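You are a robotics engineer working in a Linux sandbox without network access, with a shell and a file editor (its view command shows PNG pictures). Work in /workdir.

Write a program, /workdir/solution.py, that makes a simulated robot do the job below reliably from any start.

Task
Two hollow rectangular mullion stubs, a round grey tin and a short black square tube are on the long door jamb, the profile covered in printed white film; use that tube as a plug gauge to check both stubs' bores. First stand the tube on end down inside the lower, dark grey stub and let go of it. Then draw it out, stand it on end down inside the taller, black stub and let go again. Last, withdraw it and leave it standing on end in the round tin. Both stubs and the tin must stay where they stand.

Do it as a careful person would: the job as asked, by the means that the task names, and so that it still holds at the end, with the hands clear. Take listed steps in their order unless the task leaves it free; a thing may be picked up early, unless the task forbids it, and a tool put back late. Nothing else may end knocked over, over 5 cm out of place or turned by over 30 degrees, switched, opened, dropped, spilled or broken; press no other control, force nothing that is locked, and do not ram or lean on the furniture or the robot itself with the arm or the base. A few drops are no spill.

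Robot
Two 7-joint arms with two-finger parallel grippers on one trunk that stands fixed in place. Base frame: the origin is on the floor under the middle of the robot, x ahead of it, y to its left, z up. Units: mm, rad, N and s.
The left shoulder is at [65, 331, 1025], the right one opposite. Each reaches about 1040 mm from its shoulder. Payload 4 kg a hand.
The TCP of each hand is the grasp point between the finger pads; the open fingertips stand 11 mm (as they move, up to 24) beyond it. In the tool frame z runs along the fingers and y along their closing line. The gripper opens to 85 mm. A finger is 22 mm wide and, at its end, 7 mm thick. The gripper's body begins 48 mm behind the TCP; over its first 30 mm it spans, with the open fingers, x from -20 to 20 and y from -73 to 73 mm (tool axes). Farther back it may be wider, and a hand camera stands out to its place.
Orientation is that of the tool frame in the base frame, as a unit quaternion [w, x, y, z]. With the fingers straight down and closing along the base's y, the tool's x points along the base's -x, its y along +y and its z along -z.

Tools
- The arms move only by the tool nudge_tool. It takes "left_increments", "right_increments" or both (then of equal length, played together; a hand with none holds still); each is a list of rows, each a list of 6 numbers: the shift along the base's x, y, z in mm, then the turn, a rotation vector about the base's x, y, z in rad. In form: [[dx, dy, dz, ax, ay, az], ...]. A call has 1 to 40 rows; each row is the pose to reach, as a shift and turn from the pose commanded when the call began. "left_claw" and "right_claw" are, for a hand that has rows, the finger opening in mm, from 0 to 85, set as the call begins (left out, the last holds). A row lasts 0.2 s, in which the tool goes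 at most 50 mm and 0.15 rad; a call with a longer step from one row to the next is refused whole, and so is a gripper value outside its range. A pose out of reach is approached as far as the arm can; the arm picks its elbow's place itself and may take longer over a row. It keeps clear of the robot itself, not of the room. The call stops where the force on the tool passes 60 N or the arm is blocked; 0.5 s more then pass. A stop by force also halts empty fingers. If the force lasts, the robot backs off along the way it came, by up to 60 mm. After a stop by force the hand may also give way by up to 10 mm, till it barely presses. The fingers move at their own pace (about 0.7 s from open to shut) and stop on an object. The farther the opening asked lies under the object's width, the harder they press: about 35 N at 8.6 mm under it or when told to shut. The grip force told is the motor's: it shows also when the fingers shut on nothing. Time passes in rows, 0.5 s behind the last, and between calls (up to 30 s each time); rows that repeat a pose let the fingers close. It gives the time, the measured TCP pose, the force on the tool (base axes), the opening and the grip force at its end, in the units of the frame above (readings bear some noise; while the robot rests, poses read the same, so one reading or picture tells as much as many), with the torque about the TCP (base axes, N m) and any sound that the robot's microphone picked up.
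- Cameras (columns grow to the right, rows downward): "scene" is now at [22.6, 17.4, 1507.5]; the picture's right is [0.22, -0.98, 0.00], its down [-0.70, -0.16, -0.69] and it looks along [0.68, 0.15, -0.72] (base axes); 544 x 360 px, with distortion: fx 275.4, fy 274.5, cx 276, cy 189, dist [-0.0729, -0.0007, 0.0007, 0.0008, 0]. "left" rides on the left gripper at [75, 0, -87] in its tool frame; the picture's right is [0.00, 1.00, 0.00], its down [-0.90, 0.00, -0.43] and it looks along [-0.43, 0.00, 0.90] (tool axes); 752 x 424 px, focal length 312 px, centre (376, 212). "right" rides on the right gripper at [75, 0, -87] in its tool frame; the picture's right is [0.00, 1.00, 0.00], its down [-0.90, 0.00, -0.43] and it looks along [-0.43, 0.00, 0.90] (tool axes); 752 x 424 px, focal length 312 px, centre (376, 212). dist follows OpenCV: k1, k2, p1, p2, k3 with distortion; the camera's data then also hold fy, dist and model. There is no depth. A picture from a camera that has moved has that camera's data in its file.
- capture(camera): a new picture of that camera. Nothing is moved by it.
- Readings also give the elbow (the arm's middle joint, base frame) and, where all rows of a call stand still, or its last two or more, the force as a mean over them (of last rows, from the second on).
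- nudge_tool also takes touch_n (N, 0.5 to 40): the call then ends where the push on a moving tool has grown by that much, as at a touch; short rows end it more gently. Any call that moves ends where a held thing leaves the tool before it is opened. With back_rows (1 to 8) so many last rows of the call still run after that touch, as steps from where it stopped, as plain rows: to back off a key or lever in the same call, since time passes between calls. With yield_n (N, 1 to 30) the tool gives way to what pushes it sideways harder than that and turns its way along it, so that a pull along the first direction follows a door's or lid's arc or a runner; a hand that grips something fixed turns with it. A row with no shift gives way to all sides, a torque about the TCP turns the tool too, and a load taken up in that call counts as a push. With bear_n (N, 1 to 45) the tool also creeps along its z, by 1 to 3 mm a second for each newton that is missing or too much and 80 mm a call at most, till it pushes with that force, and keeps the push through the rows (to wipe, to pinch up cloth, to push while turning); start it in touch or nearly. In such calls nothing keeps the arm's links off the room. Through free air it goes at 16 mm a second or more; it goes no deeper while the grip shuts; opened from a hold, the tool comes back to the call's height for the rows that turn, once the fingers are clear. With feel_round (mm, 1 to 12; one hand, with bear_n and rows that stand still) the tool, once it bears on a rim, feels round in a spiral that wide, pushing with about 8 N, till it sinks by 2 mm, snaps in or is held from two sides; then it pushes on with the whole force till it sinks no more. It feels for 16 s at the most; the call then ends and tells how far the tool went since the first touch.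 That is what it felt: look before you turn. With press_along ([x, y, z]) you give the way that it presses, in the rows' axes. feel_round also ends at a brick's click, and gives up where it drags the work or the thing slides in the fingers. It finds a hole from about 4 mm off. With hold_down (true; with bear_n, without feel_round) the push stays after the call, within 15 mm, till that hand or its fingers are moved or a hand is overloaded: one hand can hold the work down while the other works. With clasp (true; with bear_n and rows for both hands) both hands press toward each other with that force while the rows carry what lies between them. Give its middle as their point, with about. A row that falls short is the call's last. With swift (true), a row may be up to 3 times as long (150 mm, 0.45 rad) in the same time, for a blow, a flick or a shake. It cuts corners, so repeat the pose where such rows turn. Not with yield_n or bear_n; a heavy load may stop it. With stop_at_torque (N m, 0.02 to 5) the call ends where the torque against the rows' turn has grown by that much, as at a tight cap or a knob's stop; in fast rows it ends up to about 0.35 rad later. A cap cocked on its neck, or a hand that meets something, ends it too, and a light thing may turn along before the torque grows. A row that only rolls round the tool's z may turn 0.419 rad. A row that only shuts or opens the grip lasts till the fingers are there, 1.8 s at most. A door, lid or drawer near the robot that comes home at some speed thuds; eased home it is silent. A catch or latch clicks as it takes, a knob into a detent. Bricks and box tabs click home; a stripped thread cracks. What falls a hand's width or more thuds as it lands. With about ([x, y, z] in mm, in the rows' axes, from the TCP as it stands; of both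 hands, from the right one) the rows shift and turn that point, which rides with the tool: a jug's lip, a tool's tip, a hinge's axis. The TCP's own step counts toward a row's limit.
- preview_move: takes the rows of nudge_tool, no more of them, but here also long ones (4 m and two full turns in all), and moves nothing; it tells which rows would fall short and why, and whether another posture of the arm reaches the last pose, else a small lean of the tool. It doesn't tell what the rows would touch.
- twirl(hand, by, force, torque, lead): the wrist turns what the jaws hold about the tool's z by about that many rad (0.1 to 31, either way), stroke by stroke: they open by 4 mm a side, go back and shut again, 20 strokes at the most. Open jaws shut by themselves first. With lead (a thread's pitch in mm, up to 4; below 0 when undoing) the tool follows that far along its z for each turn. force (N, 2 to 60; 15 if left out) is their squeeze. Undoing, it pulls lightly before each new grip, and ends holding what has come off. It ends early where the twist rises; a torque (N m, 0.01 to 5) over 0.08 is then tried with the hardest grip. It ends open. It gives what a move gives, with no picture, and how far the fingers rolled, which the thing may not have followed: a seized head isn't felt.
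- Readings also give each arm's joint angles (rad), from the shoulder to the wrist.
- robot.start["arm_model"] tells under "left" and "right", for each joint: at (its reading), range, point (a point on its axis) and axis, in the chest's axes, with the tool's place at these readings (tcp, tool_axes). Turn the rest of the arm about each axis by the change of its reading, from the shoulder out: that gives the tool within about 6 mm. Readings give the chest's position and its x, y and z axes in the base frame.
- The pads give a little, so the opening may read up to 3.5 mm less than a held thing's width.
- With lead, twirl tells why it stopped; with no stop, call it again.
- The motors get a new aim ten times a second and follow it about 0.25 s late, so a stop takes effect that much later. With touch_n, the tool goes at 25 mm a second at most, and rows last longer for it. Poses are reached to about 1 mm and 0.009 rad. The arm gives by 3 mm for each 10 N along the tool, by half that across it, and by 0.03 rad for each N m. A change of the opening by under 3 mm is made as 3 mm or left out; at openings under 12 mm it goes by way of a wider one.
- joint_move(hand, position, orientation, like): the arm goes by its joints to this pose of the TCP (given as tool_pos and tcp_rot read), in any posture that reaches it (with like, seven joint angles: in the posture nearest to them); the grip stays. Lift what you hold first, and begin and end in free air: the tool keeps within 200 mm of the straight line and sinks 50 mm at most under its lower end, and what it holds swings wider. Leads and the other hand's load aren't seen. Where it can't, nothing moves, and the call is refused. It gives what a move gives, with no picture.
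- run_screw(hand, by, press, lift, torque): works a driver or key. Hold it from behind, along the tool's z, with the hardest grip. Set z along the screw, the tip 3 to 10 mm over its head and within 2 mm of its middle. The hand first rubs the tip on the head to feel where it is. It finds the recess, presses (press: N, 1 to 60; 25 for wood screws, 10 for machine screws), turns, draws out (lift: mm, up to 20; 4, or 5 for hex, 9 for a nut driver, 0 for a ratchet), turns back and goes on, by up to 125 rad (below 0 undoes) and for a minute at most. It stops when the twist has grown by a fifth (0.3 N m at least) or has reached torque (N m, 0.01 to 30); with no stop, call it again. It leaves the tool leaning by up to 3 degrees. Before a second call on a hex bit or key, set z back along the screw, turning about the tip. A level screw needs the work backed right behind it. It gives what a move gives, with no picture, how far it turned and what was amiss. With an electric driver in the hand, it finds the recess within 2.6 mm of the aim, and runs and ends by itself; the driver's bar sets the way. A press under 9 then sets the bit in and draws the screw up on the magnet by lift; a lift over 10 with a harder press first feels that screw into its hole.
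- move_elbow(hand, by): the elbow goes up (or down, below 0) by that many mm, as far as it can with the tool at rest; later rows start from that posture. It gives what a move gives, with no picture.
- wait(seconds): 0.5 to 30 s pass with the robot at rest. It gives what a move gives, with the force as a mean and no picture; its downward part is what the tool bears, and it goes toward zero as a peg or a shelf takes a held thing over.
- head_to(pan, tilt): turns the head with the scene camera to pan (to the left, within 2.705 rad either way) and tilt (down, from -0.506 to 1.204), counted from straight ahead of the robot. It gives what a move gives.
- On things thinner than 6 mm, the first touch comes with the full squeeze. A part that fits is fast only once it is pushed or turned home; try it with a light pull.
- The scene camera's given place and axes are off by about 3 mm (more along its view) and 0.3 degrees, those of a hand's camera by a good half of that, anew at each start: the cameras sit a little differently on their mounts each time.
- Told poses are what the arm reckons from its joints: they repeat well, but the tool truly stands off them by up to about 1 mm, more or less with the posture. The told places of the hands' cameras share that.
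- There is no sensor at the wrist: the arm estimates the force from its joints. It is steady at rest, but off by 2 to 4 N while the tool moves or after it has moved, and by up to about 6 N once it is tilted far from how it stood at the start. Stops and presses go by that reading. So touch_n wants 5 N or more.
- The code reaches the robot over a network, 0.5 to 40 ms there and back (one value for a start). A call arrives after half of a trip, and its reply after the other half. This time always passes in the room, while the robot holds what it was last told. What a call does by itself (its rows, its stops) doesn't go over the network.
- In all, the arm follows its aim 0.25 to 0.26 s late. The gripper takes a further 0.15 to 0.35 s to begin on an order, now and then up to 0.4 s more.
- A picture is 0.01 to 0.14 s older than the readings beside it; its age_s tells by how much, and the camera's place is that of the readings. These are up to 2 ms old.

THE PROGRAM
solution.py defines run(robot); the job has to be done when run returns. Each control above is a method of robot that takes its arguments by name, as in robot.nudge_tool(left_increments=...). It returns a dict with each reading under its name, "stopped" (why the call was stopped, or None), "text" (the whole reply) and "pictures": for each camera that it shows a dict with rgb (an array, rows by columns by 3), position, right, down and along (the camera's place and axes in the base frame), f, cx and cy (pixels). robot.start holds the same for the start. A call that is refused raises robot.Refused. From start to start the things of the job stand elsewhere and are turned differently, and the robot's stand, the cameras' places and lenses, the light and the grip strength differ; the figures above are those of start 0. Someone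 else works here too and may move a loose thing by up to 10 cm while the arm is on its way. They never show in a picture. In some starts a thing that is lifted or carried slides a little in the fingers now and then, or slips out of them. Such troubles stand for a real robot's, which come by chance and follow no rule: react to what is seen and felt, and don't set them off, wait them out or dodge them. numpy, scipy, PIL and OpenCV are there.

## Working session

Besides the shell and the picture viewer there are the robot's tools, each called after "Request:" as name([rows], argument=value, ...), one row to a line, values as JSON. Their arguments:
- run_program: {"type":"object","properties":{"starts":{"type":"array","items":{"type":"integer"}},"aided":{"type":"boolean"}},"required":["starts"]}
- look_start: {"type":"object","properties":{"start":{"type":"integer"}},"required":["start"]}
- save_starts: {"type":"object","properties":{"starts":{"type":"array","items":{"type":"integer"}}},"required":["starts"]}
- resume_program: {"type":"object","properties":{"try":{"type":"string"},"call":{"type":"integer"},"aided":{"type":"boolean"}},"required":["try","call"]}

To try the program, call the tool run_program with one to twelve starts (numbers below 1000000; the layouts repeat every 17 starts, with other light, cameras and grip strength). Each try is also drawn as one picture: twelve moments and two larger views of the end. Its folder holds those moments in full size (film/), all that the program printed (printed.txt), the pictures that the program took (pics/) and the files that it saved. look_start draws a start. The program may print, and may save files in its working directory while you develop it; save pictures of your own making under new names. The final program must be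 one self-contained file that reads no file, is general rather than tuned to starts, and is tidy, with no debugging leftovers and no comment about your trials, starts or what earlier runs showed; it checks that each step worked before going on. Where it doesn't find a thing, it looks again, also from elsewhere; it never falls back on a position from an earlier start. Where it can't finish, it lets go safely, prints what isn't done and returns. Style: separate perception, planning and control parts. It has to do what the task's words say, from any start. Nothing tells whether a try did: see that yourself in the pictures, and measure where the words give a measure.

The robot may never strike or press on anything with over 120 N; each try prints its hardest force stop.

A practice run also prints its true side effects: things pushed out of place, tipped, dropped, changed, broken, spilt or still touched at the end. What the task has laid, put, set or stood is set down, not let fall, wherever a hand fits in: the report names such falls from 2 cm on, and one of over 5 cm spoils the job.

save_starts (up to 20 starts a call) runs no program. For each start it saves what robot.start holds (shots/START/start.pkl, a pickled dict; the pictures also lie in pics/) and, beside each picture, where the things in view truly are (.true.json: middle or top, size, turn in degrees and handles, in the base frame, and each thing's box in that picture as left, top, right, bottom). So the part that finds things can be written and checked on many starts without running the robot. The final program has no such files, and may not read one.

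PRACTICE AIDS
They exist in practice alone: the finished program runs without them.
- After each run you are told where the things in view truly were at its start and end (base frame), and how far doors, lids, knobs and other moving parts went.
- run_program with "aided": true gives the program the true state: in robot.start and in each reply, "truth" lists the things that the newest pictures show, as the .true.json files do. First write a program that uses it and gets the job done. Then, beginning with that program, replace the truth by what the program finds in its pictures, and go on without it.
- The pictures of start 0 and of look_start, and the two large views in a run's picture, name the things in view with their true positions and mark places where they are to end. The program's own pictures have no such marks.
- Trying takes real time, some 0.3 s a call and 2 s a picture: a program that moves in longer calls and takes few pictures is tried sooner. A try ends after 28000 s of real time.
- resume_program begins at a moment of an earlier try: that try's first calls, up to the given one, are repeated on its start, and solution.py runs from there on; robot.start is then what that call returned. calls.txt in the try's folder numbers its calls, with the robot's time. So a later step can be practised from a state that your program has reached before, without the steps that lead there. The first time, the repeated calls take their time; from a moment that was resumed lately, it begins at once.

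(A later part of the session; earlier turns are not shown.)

View /workdir/tmp/s.png

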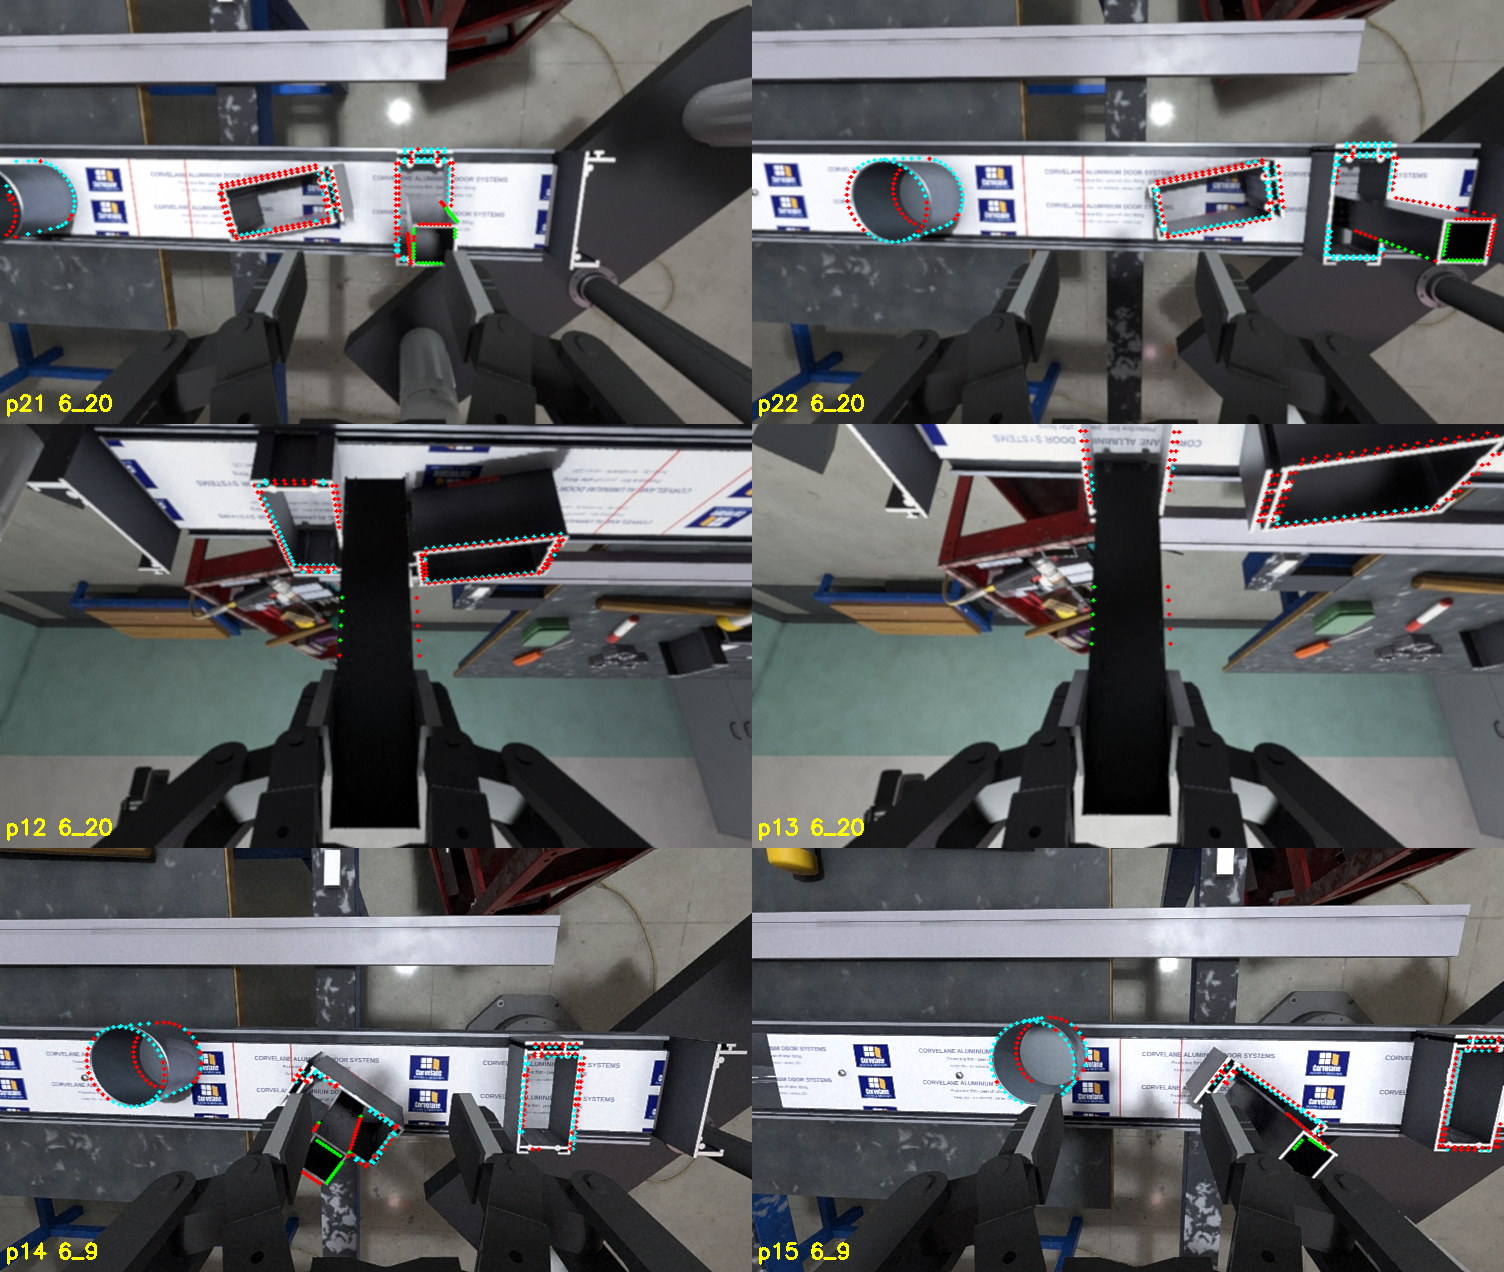

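```bash
cd /workdir; cat dev/p0_head.py; cat dev/p1_see.py
```

```text
"""Checks two mullion stubs with a square tube as plug gauge, then stands the tube in a tin.

Parts: geometry, perception (edge models fitted to hand camera pictures), planning (grasps and
paths, tried on a model of the arm), control (guarded moves) and the job itself.
Units are mm, rad and N; places are in the base frame unless said otherwise.
"""
import copy
import itertools
from dataclasses import dataclass, replace

import cv2
import numpy as np
from scipy.spatial.transform import Rotation

# ======================================================================================
# The parts, and geometry
# ======================================================================================

UP = np.array([0.0, 0.0, 1.0])
JAMB_TOP = 975.0
TUBE_SIDE, TUBE_LENGTH, TUBE_WALL = 30.0, 150.0, 1.5


@dataclass(frozen=True)
class Vessel:
    """Something the tube is stood in. Its pose is that of the middle of its bore, on the jamb."""
    name: str
    height: float
    floor: float
    outer: tuple    # half sizes, or the radius alone
    inner: tuple

    @property
    def round(self):
        return len(self.outer) == 1


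GREY_STUB = Vessel("grey stub", 45.0, 0.0, (62.0, 27.0), (47.0, 24.0))
BLACK_STUB = Vessel("black stub", 65.0, 0.0, (62.0, 27.0), (47.0, 24.0))
TIN = Vessel("tin", 60.0, 4.0, (42.0,), (40.0,))
VESSELS = (GREY_STUB, BLACK_STUB, TIN)


def pose_of(position, rotation=np.eye(3)):
    pose = np.eye(4)
    pose[:3, :3], pose[:3, 3] = rotation, position
    return pose


def turn(vector):
    return Rotation.from_rotvec(vector).as_matrix()


def heading(angle):
    return np.array([np.cos(angle), np.sin(angle), 0.0])


def yaw_of(pose):
    return np.arctan2(pose[1, 0], pose[0, 0])


def wrap(angle):
    return (angle + np.pi) % (2 * np.pi) - np.pi


def raised(pose, by):
    return pose_of(pose[:3, 3] + by * UP, pose[:3, :3])


def placed(pose, points):
    return points @ pose[:3, :3].T + pose[:3, 3]


def gap(a, b):
    """Distance and angle between two poses."""
    cosine = (np.trace(a[:3, :3].T @ b[:3, :3]) - 1) / 2
    return np.linalg.norm(a[:3, 3] - b[:3, 3]), np.arccos(np.clip(cosine, -1, 1))


def attitude(yaw, lean=np.zeros(3)):
    """Fingers down, camera toward yaw; then the wrist leans toward `lean` by that vector's length."""
    return turn(np.cross(UP, lean)) @ turn(yaw * UP) @ np.diag([1.0, -1.0, -1.0])


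def yaw_and_lean(rotation):
    """The inverse of attitude()."""
    level = -rotation[:, 2] * [1, 1, 0]
    lean = level * np.arccos(np.clip(-rotation[2, 2], -1, 1)) / max(np.linalg.norm(level), 1e-9)
    return yaw_of(turn(-np.cross(UP, lean)) @ rotation), lean


def turning(first, last, swing):
    """Yaw and lean of a first tool pose and their changes to the last; the yaw's is the one nearest to swing."""
    (yaw, lean), (last_yaw, last_lean) = yaw_and_lean(first[:3, :3]), yaw_and_lean(last[:3, :3])
    return yaw, lean, swing + wrap(last_yaw - yaw - swing), last_lean - lean


def between(first, last, steps, swing=0.0):
    """Tool poses that lead from first to last, changing place, yaw and lean evenly."""
    yaw, lean, yaw_change, lean_change = turning(first, last, swing)
    share = np.arange(1, steps + 1)[:, None] / steps
    poses = np.tile(np.eye(4), (steps, 1, 1))
    poses[:, :3, 3] = first[:3, 3] + share * (last[:3, 3] - first[:3, 3])
    poses[:, :3, :3] = (turn(np.cross(UP, lean + share * lean_change))
                        @ turn((yaw + share * yaw_change) * UP) @ attitude(0.0))
    return list(poses)


def steps_between(first, last, shift, swing=0.0):
    """How many steps of at most that shift, and of a gentle turn, lead from first to last."""
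    _, _, yaw_change, lean_change = turning(first, last, swing)
    return max(1, int(np.ceil(max(gap(first, last)[0] / shift, (abs(yaw_change) + np.linalg.norm(lean_change)) / 0.11))))


def block(x, y, z, step=np.inf):
    """A grid of points that fills a box; its corners if no step is given."""
    sides = [np.linspace(a, b, max(2, int(np.ceil(abs(b - a) / step)) + 1)) for a, b in (x, y, z)]
    return np.array(list(itertools.product(*sides)))


def hand_boxes(opening):
    """The fingers, their links and the palm, as boxes in the tool frame."""
    pad = opening / 2
    tip = np.sqrt(57.5 ** 2 - (pad - 5.5) ** 2) - 33
    half = [((-11, 11), (pad, pad + 7), (tip - 18, tip)),
            ((-11, 11), (pad, pad + 14), (tip - 38, tip - 18)),
            ((-14, 14), (pad, pad + 31), (tip - 60, tip - 40)),
            ((-20, 20), (0, 72), (-80, -48))]
    return half + [(x, (-y[1], -y[0]), z) for x, y, z in half]


def hand_points(opening):
    wrist, camera = ((-42, 42), (-42, 42), (-200, -80)), ((40, 98), (-48, 48), (-115, -72))
    return np.vstack([block(*box, step=10) for box in hand_boxes(opening)]
                     + [block(*wrist, step=21), block(*camera, step=16)])


TUBE_BOX = [(-size / 2, size / 2) for size in (TUBE_SIDE, TUBE_SIDE, TUBE_LENGTH)]
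TUBE_CORNERS, TUBE_BODY = block(*TUBE_BOX), block(*TUBE_BOX, step=15)
TUBE_SYMMETRIES = [pose_of(np.zeros(3), turn([flip, 0, 0]) @ turn(quarter * np.pi / 2 * UP))
                   for flip in (0, np.pi) for quarter in range(4)]


def outside_by(half_sizes, points):
    """How far points in a vessel's frame lie outside a section of it, along each of its axes."""
    if len(half_sizes) == 1:
        return np.linalg.norm(points[:, :2], axis=1, keepdims=True) - half_sizes
    return np.abs(points[:, :2]) - half_sizes


def clearance(points, vessels):
    """The least distance of the points from the vessels, taken as solid."""
    least = np.inf
    for vessel, pose in vessels.items():
        local = placed(np.linalg.inv(pose), points)
        out = np.column_stack([outside_by(vessel.outer, local), local[:, 2] - vessel.height])
        least = min(least, (np.linalg.norm(np.maximum(out, 0), axis=1) + np.minimum(out.max(1), 0)).min())
    return least


# ======================================================================================
# Perception
# ======================================================================================

LEVEL = (0, 1, 5)       # freedoms of a fit, out of: shifts along x, y, z and turns about them
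UPRIGHT = (0, 1, 2, 5)
FREE = (0, 1, 2, 3, 4, 5)
IN_FINGERS = (0, 1, 2, 4)
FAIR, GOOD = 0.35, 0.5      # of a match
WORK_MIDDLE, WORK_SPAN = np.array([450.0, 250.0, JAMB_TOP]), 400.0      # where things are searched for


class View:
    """A hand camera's picture as slopes of brightness, with the part that the hand hides."""

    def __init__(self, picture, tool, opening):
        self.tool = tool
        self.eye = np.array(picture["position"], float)
        axes = np.array([picture["right"], picture["down"], picture["along"]], float)
        self.matrix = np.array([[picture["f"], 0, picture["cx"]], [0, picture["f"], picture["cy"]], [0, 0, 1]]) @ axes
        self.light = np.log(cv2.GaussianBlur(picture["rgb"].max(2).astype(np.float32), (0, 0), 0.8) + 20)
        self.slope = slopes(self.light)
        self.clear = np.zeros(self.light.shape, np.float32)
        self.clear[3:-3, 3:-3] = 1
        for box in hand_boxes(opening):
            self.blank(placed(tool, block(*box)))

    def project(self, points):
        image = (points - self.eye) @ self.matrix.T
        return image[..., :2] / np.maximum(image[..., 2:], 1.0)

    def blank(self, corners):
        hull = cv2.convexHull(np.clip(self.project(corners), -5000, 5000).astype(np.int32))
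        cv2.fillConvexPoly(self.clear, hull, 0)
        cv2.polylines(self.clear, [hull], True, 0, 7)

    def without(self, tube):
        """This view with a tube at that pose blanked out as well."""
        view = copy.copy(self)
        view.clear = self.clear.copy()
        view.blank(placed(tube, TUBE_CORNERS))
        return view

    def from_tool(self):
        """This view in the frame of the tool."""
        view = copy.copy(self)
        view.eye, view.matrix = placed(np.linalg.inv(self.tool), self.eye), self.matrix @ self.tool[:3, :3]
        return view


def slopes(light):
    return np.dstack([cv2.Sobel(light, cv2.CV_32F, *order) / 8 for order in ((1, 0), (0, 1))])


def sample(image, pixels):
    return cv2.remap(image, pixels.astype(np.float32), None, cv2.INTER_LINEAR)


def edge_strength(slope, normal, faint, signed):
    """Near 1 where the brightness clearly rises along the normal; where it falls, near -1 if signed."""
    cosine = (slope * normal).sum(-1) / np.sqrt((slope ** 2).sum(-1) + faint ** 2)
    return (cosine if signed else np.abs(cosine)) ** 3


def edge_line(start, end, bright, step=6.0):
    """Rows of point, tangent and the way to the brighter side, along a straight edge."""
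    start, end = np.array(start, float), np.array(end, float)
    length = np.linalg.norm(end - start)
    count = max(2, round(length / step))
    points = start + (np.arange(count)[:, None] + 0.5) / count * (end - start)
    return np.stack(np.broadcast_arrays(points, (end - start) / length, np.array(bright, float)), 1)


class StubShape:
    """A stub shows by the bright saw cut on top of its walls."""
    faint, signed, symmetry = 0.12, True, 1

    def __init__(self, height):
        walls = [((-50, side), (50, side), (0, 1, 0)) for side in (-25.7, 25.7)]
        walls += [((end, -22), (end, 22), (1, 0, 0)) for end in (-49.8, 49.8, 59)]
        self.rim = np.vstack([edge_line((*a, height) + shift, (*b, height) + shift, -shift)
                              for a, b, across in walls for shift in np.outer((-1.4, 1.4), across)])

    def edges(self, eye):
        return self.rim


class TinShape:
    """The tin shows by its rim, its foot, its sides and what is seen of its floor."""
    faint, signed, symmetry = 0.04, False, 0

    def edges(self, eye):
        out = np.array([heading(angle) for angle in np.arange(40) * np.pi / 20])
        rim, foot, floor = (np.stack([radius * out + level * UP, np.cross(UP, out), out], 1)
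                            for radius, level in ((41.5, TIN.height), (TIN.outer[0], 0), (TIN.inner[0], TIN.floor)))
        rays = eye - floor[:, 0]
        at_rim = floor[:, 0] + rays * (TIN.height - TIN.floor) / rays[:, 2:]
        parts = [rim, foot[out @ eye > TIN.outer[0] + 15], floor[np.hypot(*at_rim[:, :2].T) < TIN.inner[0] - 2]]
        if np.hypot(*eye[:2]) > 2.5 * TIN.outer[0]:
            for side in (-1, 1):
                normal = heading(np.arctan2(eye[1], eye[0]) + side * np.arccos(TIN.outer[0] / np.hypot(*eye[:2])))
                parts.append(edge_line(TIN.outer[0] * normal, TIN.outer[0] * normal + TIN.height * UP, normal, 12))
        return np.vstack(parts)


class TubeShape:
    """The tube shows by its dark outline, and by the dark bore inside the bright cut at an end."""
    faint, signed, symmetry = 0.08, True, 2

    def __init__(self, sunk=0.0):
        self.foot = sunk - TUBE_LENGTH / 2     # below this, along its z, the tube is hidden

    def edges(self, eye):
        half, parts = TUBE_SIDE / 2, []
        faces = [heading(quarter * np.pi / 2) for quarter in range(4)]
        for face, beside in zip(faces, faces[1:] + faces[:1]):
            facing = face @ eye > half
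            if facing != (beside @ eye > half):
                corner = half * (face + beside)
                parts.append(edge_line(corner + self.foot * UP, corner + TUBE_LENGTH / 2 * UP, face + beside))
            for end in (UP, -UP) if self.foot <= -TUBE_LENGTH / 2 else (UP,):
                middle, view = end * TUBE_LENGTH / 2, eye - end * TUBE_LENGTH / 2
                if end @ view > 0.25 * np.linalg.norm(view):
                    inside = middle + (half - TUBE_WALL) * face
                    parts.append(edge_line(inside - 11 * beside, inside + 11 * beside, face, 2.5))
                elif facing != (end @ view > 0) or facing:
                    outside = middle + half * face
                    parts.append(edge_line(outside - 13 * beside, outside + 13 * beside, face + end, 3))
        return np.vstack(parts)


SHAPES = {vessel: TinShape() if vessel.round else StubShape(vessel.height) for vessel in VESSELS}


def visible_edges(shape, pose, view):
    """Places, pixels and picture normals of the shape's edge points in view, and the share in view."""
    edges = shape.edges(placed(np.linalg.inv(pose), view.eye)) @ pose[:3, :3].T
    points = edges[:, 0] + pose[:3, 3]
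    pixels = view.project(points)
    tangents, brighter = (view.project(points + edges[:, k]) - pixels for k in (1, 2))
    normals = tangents[:, ::-1] * [1, -1] / (np.linalg.norm(tangents, axis=1, keepdims=True) + 1e-9)
    normals *= np.sign((normals * brighter).sum(1, keepdims=True))
    seen = sample(view.clear, pixels[None])[0] > 0.99
    return points[seen], pixels[seen], normals[seen], seen.mean()


def match(shape, pose, views):
    """How well the views bear out the shape at this pose, up to 1. A glimpse counts for less."""
    total = shown = 0.0
    for view in views:
        _, pixels, normals, share = visible_edges(shape, pose, view)
        if share:
            slope = sample(view.slope, pixels[:, None] + np.array([-0.5, 0.5])[:, None] * normals[:, None])
            total += share * edge_strength(slope, normals[:, None], shape.faint, shape.signed).max(1).mean()
            shown += share
    return total / (shown + 0.1)


def nearest_edges(shape, view, pixels, normals, reach):
    """For each pixel, how far along its normal the picture's edge lies, and how clear that is."""
    offsets = np.arange(-reach, reach + 0.1, 0.5)
    across = pixels[:, None] + offsets[:, None] * normals[:, None]
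    slope = sample(view.slope, across)
    strength = edge_strength(slope, normals[:, None], shape.faint, shape.signed).clip(0)
    rise = np.abs((slope * normals[:, None]).sum(-1))
    plain = rise * np.exp(sample(view.light, across))   # on a log scale, edges lie toward the dark
    crest = np.zeros(rise.shape, bool)
    crest[:, 1:-1] = (plain[:, 1:-1] >= plain[:, :-2]) & (plain[:, 1:-1] >= plain[:, 2:])
    merit = crest * strength * rise ** 0.3 * np.exp(-0.5 * (offsets / reach) ** 2)
    best = merit.argmax(1)
    return offsets[best], (crest * strength)[np.arange(len(best)), best]


def refine(shape, pose, views, freedoms=LEVEL, reaches=(8, 6, 4, 3, 2.5, 2)):
    """Moves the pose till the shape's edges lie on the pictures' edges. Turns are about its origin."""
    freedoms = [k for k in freedoms if shape.symmetry or k < 3]
    for reach in reaches:
        rates, misses, weights = [], [], []
        for view in views:
            points, pixels, normals, share = visible_edges(shape, pose, view)
            if share:
                shifts = np.column_stack([((view.project(points + axis) - pixels) * normals).sum(1)
                                          for axis in np.eye(3)])
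                rates.append(np.hstack([shifts, np.cross(points - pose[:3, 3], shifts) / 60])[:, freedoms])
                miss, weight = nearest_edges(shape, view, pixels, normals, reach)
                misses.append(miss)
                weights.append(weight)
        if not rates:
            break
        rates, misses, weights = np.vstack(rates), np.concatenate(misses), np.concatenate(weights)
        step = np.zeros(6)
        for _ in range(6):
            trust = weights / (1 + ((misses - rates @ step[freedoms]) / (0.25 * reach + 0.3)) ** 2) ** 2
            step[freedoms] = np.linalg.solve((rates.T * trust) @ rates + 0.3 * np.eye(len(freedoms)),
                                             rates.T @ (trust * misses))
        pose = pose_of(pose[:3, 3] + step[:3], turn(step[3:] / 60) @ pose[:3, :3])
    return pose


def proposals(shape, pose, views, span, count):
    """The likeliest poses of the shape, turned about the vertical and shifted level by up to span."""
    cell, directions = 2.5, 32
    local = np.linalg.inv(pose)
    edges = np.vstack([shape.edges(placed(local, pose[:3, 3] + (side, side, 600))) for side in (-250, 250)])
    edges = edges[np.unique(edges.reshape(len(edges), -1).round(2), axis=0, return_index=True)[1]] @ pose[:3, :3].T
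    edges = edges[np.abs(edges[:, 1, 2]) < 0.1]
    points, normals = edges[:, 0], np.cross(edges[:, 1], UP)
    normals *= np.sign((normals * edges[:, 2]).sum(1, keepdims=True))
    levels, level_of = np.unique(points[:, 2].round(), return_inverse=True)
    inner, margin = int(span / cell), int(np.hypot(*points[:, :2].T).max() / cell) + 2
    ticks = np.arange(-2 * (inner + margin), 2 * (inner + margin) + 1) * cell / 2
    plane = np.stack(np.broadcast_arrays(ticks, ticks[:, None], 0.0), -1) + pose[:3, 3]
    maps = []
    for level in levels:
        total, shown = 0.0, 0.5
        for view in views:
            pixels = view.project(plane + level * UP)
            clear = cv2.erode(sample(view.clear, pixels), np.ones((3, 3))) > 0.99
            slope = slopes(sample(view.light, pixels)) * clear[..., None]
            slope /= np.sqrt((slope ** 2).sum(-1, keepdims=True) + np.float32(shape.faint) ** 2)
            cosines = [slope @ heading(2 * np.pi * k / directions)[:2].astype(np.float32) for k in range(directions)]
            total += np.array([cv2.dilate(cosine if shape.signed else np.abs(cosine), np.ones((3, 3)))[::2, ::2]
                               for cosine in cosines]).clip(0) ** 3
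            shown += clear[::2, ::2]
        maps.append((total / shown).astype(np.float32))
    yaws = np.arange(0, 2 * np.pi / shape.symmetry, np.radians(3)) if shape.symmetry else np.zeros(1)
    size = 2 * inner + 1
    scores = np.zeros((len(yaws), size, size), np.float32)
    for score, yaw in zip(scores, yaws):
        cells = np.rint(points @ turn(yaw * UP).T / cell).astype(int) + margin
        bins = np.rint((np.arctan2(normals[:, 1], normals[:, 0]) + yaw) * directions / (2 * np.pi)).astype(int)
        for (column, row, _), level, direction in zip(cells, level_of, bins % directions):
            score += maps[level][direction, row:row + size, column:column + size]
    best = scores.max(0)
    peaks = np.argwhere((best == cv2.dilate(best, np.ones((7, 7)))) & (best > 0))
    peaks = peaks[np.argsort(-best[tuple(peaks.T)])[:count]]
    return [pose_of(pose[:3, 3] + [(column - inner) * cell, (row - inner) * cell, 0],
                    turn(yaws[scores[:, row, column].argmax()] * UP) @ pose[:3, :3]) for row, column in peaks]


def fits_around(shape, guess, views, span, favour=0.0):
    """Matches and poses of the shape within span of the guess and at its height, best first."""
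    fits = []
    for start in [guess] + proposals(shape, guess, views, span, 8):
        pose = refine(shape, start, views)
        if len(views) > 1:      # the camera may sit a few mm off its told height
            pose = refine(shape, pose, views, UPRIGHT, (4, 3, 2))
        off = pose[2, 3] - guess[2, 3]
        if abs(off) < 10:
            fits.append((match(shape, pose, views) + favour * (start is guess), raised(pose, -off)))
    return best_first(fits)


def best_first(fits):
    return sorted(fits, key=lambda fit: -fit[0])


def apart(pose, others):
    return all(gap(pose, other)[0] > 45 for other in others)


def find_vessels(views, known):
    """The vessels that the views show, each at a place of its own."""
    fits = []
    for vessel in VESSELS:
        guess, span = (known[vessel], 130.0) if vessel in known else (pose_of(WORK_MIDDLE), WORK_SPAN)
        fits += [(*fit, vessel) for fit in fits_around(SHAPES[vessel], guess, views, span, 0.03)]
    found = {}
    for quality, pose, vessel in best_first(fits):
        if quality > FAIR and vessel not in found and apart(pose, found.values()):
            found[vessel] = pose
            note('vessel', vessel.name, quality, pose, [round(q, 2) for q, p, v in best_first(fits) if v == vessel and gap(p, pose)[0] > 20][:1])
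    return found


def sight_vessel(views, vessel, vessels):
    """The pose of a vessel from close by, or None if it isn't seen."""
    others = [pose for other, pose in vessels.items() if other != vessel]
    fits = [fit for fit in fits_around(SHAPES[vessel], vessels[vessel], views, 110.0, 0.02) if apart(fit[1], others)]
    if fits: note('sight', vessel.name, *fits[0], [round(q, 2) for q, p in fits if gap(p, fits[0][1])[0] > 20][:1])
    return fits[0][1] if fits and fits[0][0] > FAIR else None


def tube_shape(tube):
    return TubeShape(sunk=BLACK_STUB.height if tube[2, 2] > 0.5 else 0.0)


def track_tube(views, tube):
    """The tube's pose if it is about where it was, else None."""
    fits = fits_around(tube_shape(tube), tube, views, 110.0, 0.06)
    if fits: note('track', *fits[0], [round(q, 2) for q, p in fits if gap(p, fits[0][1])[0] > 20][:1])
    if fits and fits[0][0] > FAIR:
        pose = min((fits[0][1] @ symmetry for symmetry in TUBE_SYMMETRIES), key=lambda pose: gap(pose, tube)[1])
        shift, angle = gap(pose, tube)
        if shift < 12 and angle < 0.15:
            return pose
    return None


def lying(height):
    return pose_of(WORK_MIDDLE + (height + TUBE_SIDE / 2) * UP, turn([0, np.pi / 2, 0]))


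def standing(height):
    return pose_of(WORK_MIDDLE + (height + TUBE_LENGTH / 2) * UP)


def leaning(upright, vessels):
    """The upright tube tilted about its top, so that it rests on the nearest vessel's rim."""
    top = placed(upright, TUBE_LENGTH / 2 * UP)
    vessel = min(vessels, key=lambda vessel: gap(vessels[vessel], upright)[0])
    local = placed(np.linalg.inv(vessels[vessel]), top)[:2]
    room = np.array(vessel.inner) - 17
    inside = local * min(1, room[0] / np.linalg.norm(local)) if vessel.round else np.clip(local, -room, room)
    axis = top - placed(vessels[vessel], np.array([*inside, vessel.height]))
    axis /= np.linalg.norm(axis)
    return pose_of(top - TUBE_LENGTH / 2 * axis, Rotation.align_vectors(axis, UP)[0].as_matrix() @ upright[:3, :3])


def find_resting_tube(views):
    """Match and pose of the tube where it lies or stands on the jamb or in a vessel."""
    fits = best_first(fit for guess in (lying(0), standing(TIN.floor / 2))
                      for fit in fits_around(tube_shape(guess), guess, views, WORK_SPAN))
    if fits: note('tube', *fits[0], [round(q, 2) for q, p in fits if gap(p, fits[0][1])[0] > 20][:1])
    return fits[0] if fits else (0.0, None)


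def find_fallen_tube(views, vessels):
    """Match and pose of the tube wherever it may have fallen: propped up, leaning or beside the jamb."""
    guesses = [pose for height in (-45, -25, 15, 30, 45, 65)
               for pose in proposals(TubeShape(), lying(height), views, WORK_SPAN, 6)]
    guesses += [leaning(pose, vessels) for height in ((-3, -14, -25) if vessels else ())
                for pose in proposals(TubeShape(), standing(height), views, WORK_SPAN, 6)]
    poses = [refine(tube_shape(guess), guess, views, FREE, (14, 12, 10, 8, 6, 4, 3, 2, 2)) for guess in guesses]
    fits = best_first((match(tube_shape(pose), pose, views), pose) for pose in poses)
    if fits: note('fallen', *fits[0], [round(q, 2) for q, p in fits if gap(p, fits[0][1])[0] > 20][:1])
    return fits[0] if fits else (0.0, None)


def stands_in(tube, vessel, vessel_pose):
    foot = placed(np.linalg.inv(vessel_pose) @ tube, -TUBE_LENGTH / 2 * UP[None])
    return bool(tube[2, 2] > 0.99 and abs(foot[0, 2] - vessel.floor) < 10
                and outside_by(vessel.inner, foot).max() < 5 - TUBE_SIDE / 2)


def rests_plainly(tube, vessels):
    """Whether the tube, at this pose, is clear of all walls: in a vessel or beside them."""
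    return (any(stands_in(tube, *item) for item in vessels.items())
            or clearance(placed(tube, TUBE_BODY), vessels) > -6)


def read_scene(views, known):
    """The tube's pose (or None) and the poses of the vessels that are found."""
    quality, tube = find_resting_tube(views)
    vessels = find_vessels([view.without(tube) for view in views] if quality > GOOD else views, known)
    if quality < GOOD or not rests_plainly(tube, vessels):
        quality, tube = find_fallen_tube(views, vessels)
    return tube if quality > GOOD else None, vessels


def tube_in_hand(views, expected, shape=TubeShape()):
    """The tube's pose in the tool frame, or None. It may have slid or pivoted between the pads."""
    down = -views[0].tool[2, :3]
    views = [view.from_tool() for view in views]
    fits = []
    for slide, pivot in itertools.product((0, 6, 13), (0, -0.07, 0.07, -0.15, 0.15)):
        guess = pose_of(slide * down, turn([0, pivot, 0])) @ expected
        pose = refine(shape, guess, views, IN_FINGERS, (14, 10, 7, 5, 3, 2))
        shift, angle = gap(pose, expected)
        fits.append((match(shape, pose, views) - shift / 200 - angle / 2, pose))
    quality, pose = best_first(fits)[0]
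    note('inhand', quality, np.linalg.inv(expected) @ pose)
    return pose if quality > 0.25 else None
```

```bash
cd /workdir; cat dev/p2_plan.py
```

```text
# ======================================================================================
# Planning
# ======================================================================================

CARRY_LEVEL = JAMB_TOP + max(vessel.height for vessel in VESSELS) + 25   # nothing travels lower
READY_LEVEL = JAMB_TOP + 230    # of the TCP, where the arm changes posture
RELAYING_COST = 2.4     # a direct transfer that costs more is weighed against laying the tube anew
SWIVELS = (-1.5, -1.0, -0.5, 0.0, 0.5, 1.0, 1.5)


class ArmModel:
    """The arm's kinematics, for many postures at once."""

    def __init__(self, start, hand):
        model = start["arm_model"][hand]
        chest = pose_of(start["chest position"], np.array(start["chest axes"]).T)
        axes = np.array(model["axis"]) @ chest[:3, :3].T
        self.axes = axes / np.linalg.norm(axes, axis=1, keepdims=True)
        self.points = placed(chest, np.array(model["point"]))
        self.tool = chest @ pose_of(model["tcp"], np.array(model["tool_axes"]).T)
        self.at = np.array(model["at"])
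        self.low, self.high = np.array(model["range"]).T
        self.trunk, self.shoulder = chest[:3, 3], self.points[1]
        self.hand_length = np.linalg.norm(self.tool[:3, 3] - self.points[5])

    def forward(self, joints):
        """Tool poses, and a point and the axis of each joint."""
        moved = np.tile(np.eye(4), (len(joints), 1, 1))
        points, axes = [], []
        for point, axis, angle in zip(self.points, self.axes, (joints - self.at).T):
            points.append(moved[:, :3, :3] @ point + moved[:, :3, 3])
            axes.append(moved[:, :3, :3] @ axis)
            step = np.tile(np.eye(4), (len(joints), 1, 1))
            step[:, :3, :3] = turn(angle[:, None] * axis)
            step[:, :3, 3] = point - step[:, :3, :3] @ point
            moved = moved @ step
        return moved @ self.tool, np.stack(points, 1), np.stack(axes, 1)

    def reach(self, joints, goals, rounds=3):
        """Goes to the goals by the least joint motion, as the arm does; also gives the misses."""
        for left in range(rounds, -1, -1):
            tool, points, axes = self.forward(joints)
            twist = Rotation.from_matrix(goals[:, :3, :3] @ tool[:, :3, :3].transpose(0, 2, 1)).as_rotvec()
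            error = np.hstack([(goals[:, :3, 3] - tool[:, :3, 3]) / 300, twist])
            if not left:
                return joints, points, np.linalg.norm(error, axis=1)
            rates = np.concatenate([np.cross(axes, tool[:, None, :3, 3] - points) / 300, axes], 2)
            damped = rates.transpose(0, 2, 1) @ rates + 1e-3 * np.eye(6)
            joints = joints + np.clip((rates @ np.linalg.solve(damped, error[..., None]))[..., 0], -0.5, 0.5)

    def bearing(self, pose):
        """The direction in which the wrist stands from the shoulder."""
        x, y, _ = pose[:3, 3] - self.hand_length * pose[:3, 2] - self.shoulder
        return np.arctan2(y, x)

    def unwound(self, pose):
        """The yaw of a tool pose, counted within the last joint's single turn."""
        bearing = self.bearing(pose)
        return bearing + wrap(yaw_and_lean(pose[:3, :3])[0] - bearing)

    def posture(self, pose, swivel=0.0):
        """Joints for a pose with the fingers about straight down; swivel takes the elbow aside."""
        bearing = self.bearing(pose)
        seed = [0.6 * swivel - bearing, 0.2 + 0.25 * abs(swivel), swivel, 1.3, 0, 1.7,
                bearing - self.unwound(pose) + 0.3 * swivel]
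        return self.reach(np.array([seed]), pose[None], rounds=8)[0][0]

    def room(self, joints, paths):
        """For each path, the least room (rad) to a joint's end, a stretched arm or a low elbow."""
        least = np.full(len(paths), np.inf)
        for goals in np.swapaxes(paths, 0, 1):
            joints, points, miss = self.reach(joints, goals)
            elbow, wrist = points[:, 3], points[:, 5]
            least = np.min([least, (joints - self.low).min(1), (self.high - joints).min(1),
                            joints[:, 3] - 0.25, np.abs(joints[:, 5]) - 0.25,
                            (elbow[:, 2] - CARRY_LEVEL - 130) / 300,
                            (np.linalg.norm((wrist - self.trunk)[:, :2], axis=1) - 220) / 200,
                            np.where(miss > 0.02, -1.0, 1.0)], axis=0)
        return least


@dataclass
class Transfer:
    """One way to take the tube and set it down elsewhere."""
    tube: np.ndarray        # the tube's pose, z toward the end that goes up, x toward the hand
    grip: np.ndarray        # the tool's pose in the tube's frame
    opening: float
    target: np.ndarray      # the tube's pose once it is set down
    swing: float            # the hand's turn about the vertical on the way
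    cost: float
    vessel: Vessel = None           # that the target is in
    ready: np.ndarray = None        # the pose and the posture from which the arm sets out
    posture: np.ndarray = None
    room: float = 0  # DEV

    @property
    def grasp(self):
        return self.tube @ self.grip


def at_level(pose, points, level):
    """The pose moved up or down till the lowest of the points, in its frame, is at that level."""
    return raised(pose, level - placed(pose, points)[:, 2].min())


def load_points(grip):
    """The corners of the held tube and of the fingers, in the tool frame."""
    fingers = [block(*box) for box in hand_boxes(TUBE_SIDE)]
    return np.vstack([placed(np.linalg.inv(grip), TUBE_CORNERS)] + fingers)


FINGERTIPS = block((-11, 11), (-45, 45), (0, 24))


def hover_pose(grasp, tube):
    """Above a grasp, with the fingertips over the vessels and over the tube."""
    return at_level(grasp, FINGERTIPS, max(CARRY_LEVEL, placed(tube, TUBE_CORNERS)[:, 2].max() + 18))


def ready_pose(arm, hover):
    """Fingers straight down, where the last joint already stands as it must for the hover pose."""
    spot = hover[:3, 3] - arm.shoulder
    spot *= np.clip(np.hypot(*spot[:2]), 330, 480) / np.hypot(*spot[:2])
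    ready = pose_of([*(arm.shoulder + spot)[:2], max(READY_LEVEL, hover[2, 3])], attitude(0.0))
    bearing = arm.bearing(ready)
    ready[:3, :3] = attitude(bearing + np.clip(arm.unwound(hover) - bearing, -2.7, 2.7))
    return ready


def sighting_pose(goal, origin):
    """Beside a goal, on the origin's side, from where the camera sees the goal past the held tube."""
    lean = yaw_and_lean(goal[:3, :3])[1]
    side = goal[:3, 1] * np.copysign(1, goal[:3, 1] @ (origin[:3, 3] - goal[:3, 3]))
    back = lean * min(100, max(0, 400 * (np.linalg.norm(lean) - 0.45)))
    return pose_of(goal[:3, 3] + 55 * side + back, goal[:3, :3])


def carried(pose, grip):
    """The pose moved up or down till all that is carried is just above the carrying level."""
    return at_level(pose, load_points(grip), CARRY_LEVEL)


def carry_path(first, last, grip, steps, swing):
    points = load_points(grip)
    return [at_level(pose, points, CARRY_LEVEL) for pose in [first] + between(first, last, steps, swing)]


def grips(tube, slants):
    """Ways to hold the tube with the camera looking down one face: tube pose, grip and a cost.

    Slants are the angles between tool and tube that may be used if the tube lies.
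    """
    for pose in tube @ np.array(TUBE_SYMMETRIES):
        if pose[2, 0] > 0.85:       # lying, this face up: the fingertips stay over what it lies on
            for slant, along in itertools.product(np.radians(slants), (5, 20, 35, 50)):
                out = 4 + 24 * np.sin(slant) + 11 * np.cos(slant) - TUBE_SIDE / 2
                cost = abs(along - 30 * np.sqrt(2) * np.cos(slant)) / 60 + abs(slant - np.radians(slants[0])) * 1.5
                yield pose, pose_of([out, 0, along], attitude(0.0, slant * heading(0.0))), cost
        elif pose[2, 2] > 0.5:      # standing, this end up
            for slant in np.radians([0, 12, 24, 36]):
                yield pose, pose_of([5 * np.sin(slant), 0, 42], attitude(0.0, slant * heading(0.0))), slant


def hand_transfers(arm, holds, targets, vessels):
    """The pairs of a hold and a target (each with its cost) for which the hand has room."""
    hands = {opening: hand_points(opening) for opening in (58.0, 46.0)}
    for pose, grip, hold_cost in holds:
        grasp = pose @ grip
        free = {opening: clearance(placed(grasp, points), vessels) for opening, points in hands.items()}
        opening = 58.0 if free[58.0] > min(10, free[46.0] - 2) else 46.0
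        for target, target_cost in targets if free[opening] > 3 else ():
            free_there = clearance(placed(target @ grip, hands[opening]), vessels)
            if free_there > 6:
                swing = arm.unwound(target @ grip) - arm.unwound(grasp)
                yield Transfer(pose, grip, opening, target, swing,
                               hold_cost + target_cost + 0.15 * abs(swing) + 0.5 * (opening < 50)
                               + max(18 - free[opening], 0) / 6 + max(22 - free_there, 0) / 10)


def best_transfer(arm, joints, transfers):
    """Of these transfers the one that suits hand and arm best, or None if the arm can do none."""
    options, paths, postures = [], [], {}
    for transfer in transfers:
        grasp, goal = transfer.grasp, transfer.target @ transfer.grip
        hover = hover_pose(grasp, transfer.tube)
        ready = ready_pose(arm, hover)
        path = ([ready] + between(ready, hover, 5) + [grasp]
                + carry_path(grasp, sighting_pose(goal, grasp), transfer.grip, 14, transfer.swing)
                + [carried(goal, transfer.grip), goal])
        for swivel in SWIVELS:
            key = (grasp.tobytes(), swivel)
            if key not in postures:
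                postures[key] = arm.posture(ready, swivel)
            cost = transfer.cost + 0.1 * abs(swivel) + 0.05 * np.abs(postures[key] - joints).max()
            options.append(replace(transfer, ready=ready, posture=postures[key], cost=cost))
            paths.append(path)
    if not options:
        return None
    rooms = arm.room(np.array([option.posture for option in options]), np.array(paths))
    for option, room in zip(options, rooms):
        option.cost += 15 * max(0.1 - room, 0) + max(0.3 - room, 0)
        option.room = room  # DEV
    return min((option for option, room in zip(options, rooms) if room > 0), key=lambda o: o.cost, default=None)


def standing_pose(vessel, vessel_pose, twist=0.0):
    return vessel_pose @ pose_of((vessel.floor + TUBE_LENGTH / 2) * UP, turn(twist * UP))


def plan_standing(arm, joints, tube, vessel, vessels):
    """The transfer that stands the tube in the vessel."""
    twists = np.arange(8) * np.pi / 4 if vessel.round else np.arange(4) * np.pi / 2
    # The tube can shift in the fingers along its x only, so that is best laid along the bore.
    targets = [(standing_pose(vessel, vessels[vessel], twist), 0 if vessel.round else 0.3 * abs(np.sin(twist)))
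               for twist in twists]
    transfer = best_transfer(arm, joints, hand_transfers(arm, grips(tube, (45, 35, 55, 65)), targets, vessels))
    return transfer and replace(transfer, vessel=vessel)


def plan_relaying(arm, joints, tube, vessels):
    """The transfer that lays the tube across the jamb, in the widest gap between the vessels."""
    places = np.array([pose[:3, 3] for pose in vessels.values()])
    middle = places.mean(0)
    along = np.linalg.svd(places - middle)[2][0]
    reach = (places - middle) @ along
    spots = [[pose_of(middle + share * along + (TUBE_SIDE / 2) * UP,
                      np.column_stack([UP, side * along, np.cross(UP, side * along)])) for side in (1, -1)]
             for share in np.arange(reach.min(), reach.max(), 4)]
    spot = max(spots, key=lambda poses: clearance(placed(poses[0], TUBE_BODY), vessels))
    return best_transfer(arm, joints, hand_transfers(arm, grips(tube, (90, 75)), [(pose, 0) for pose in spot], vessels))


def plan_transfer(arm, joints, tube, vessel, vessels):
    """The next transfer toward the vessel: straight there, or to a place that allows a better hold."""
    direct = plan_standing(arm, joints, tube, vessel, vessels)
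    if abs(tube[2, 2]) > 0.5 or direct is not None and direct.cost < RELAYING_COST:
        return direct
    first = plan_relaying(arm, joints, tube, vessels)
    second = first and plan_standing(arm, joints, first.target, vessel, vessels)
    if second and (direct is None or second.cost + RELAYING_COST / 2 < direct.cost):
        return first
    return direct
```

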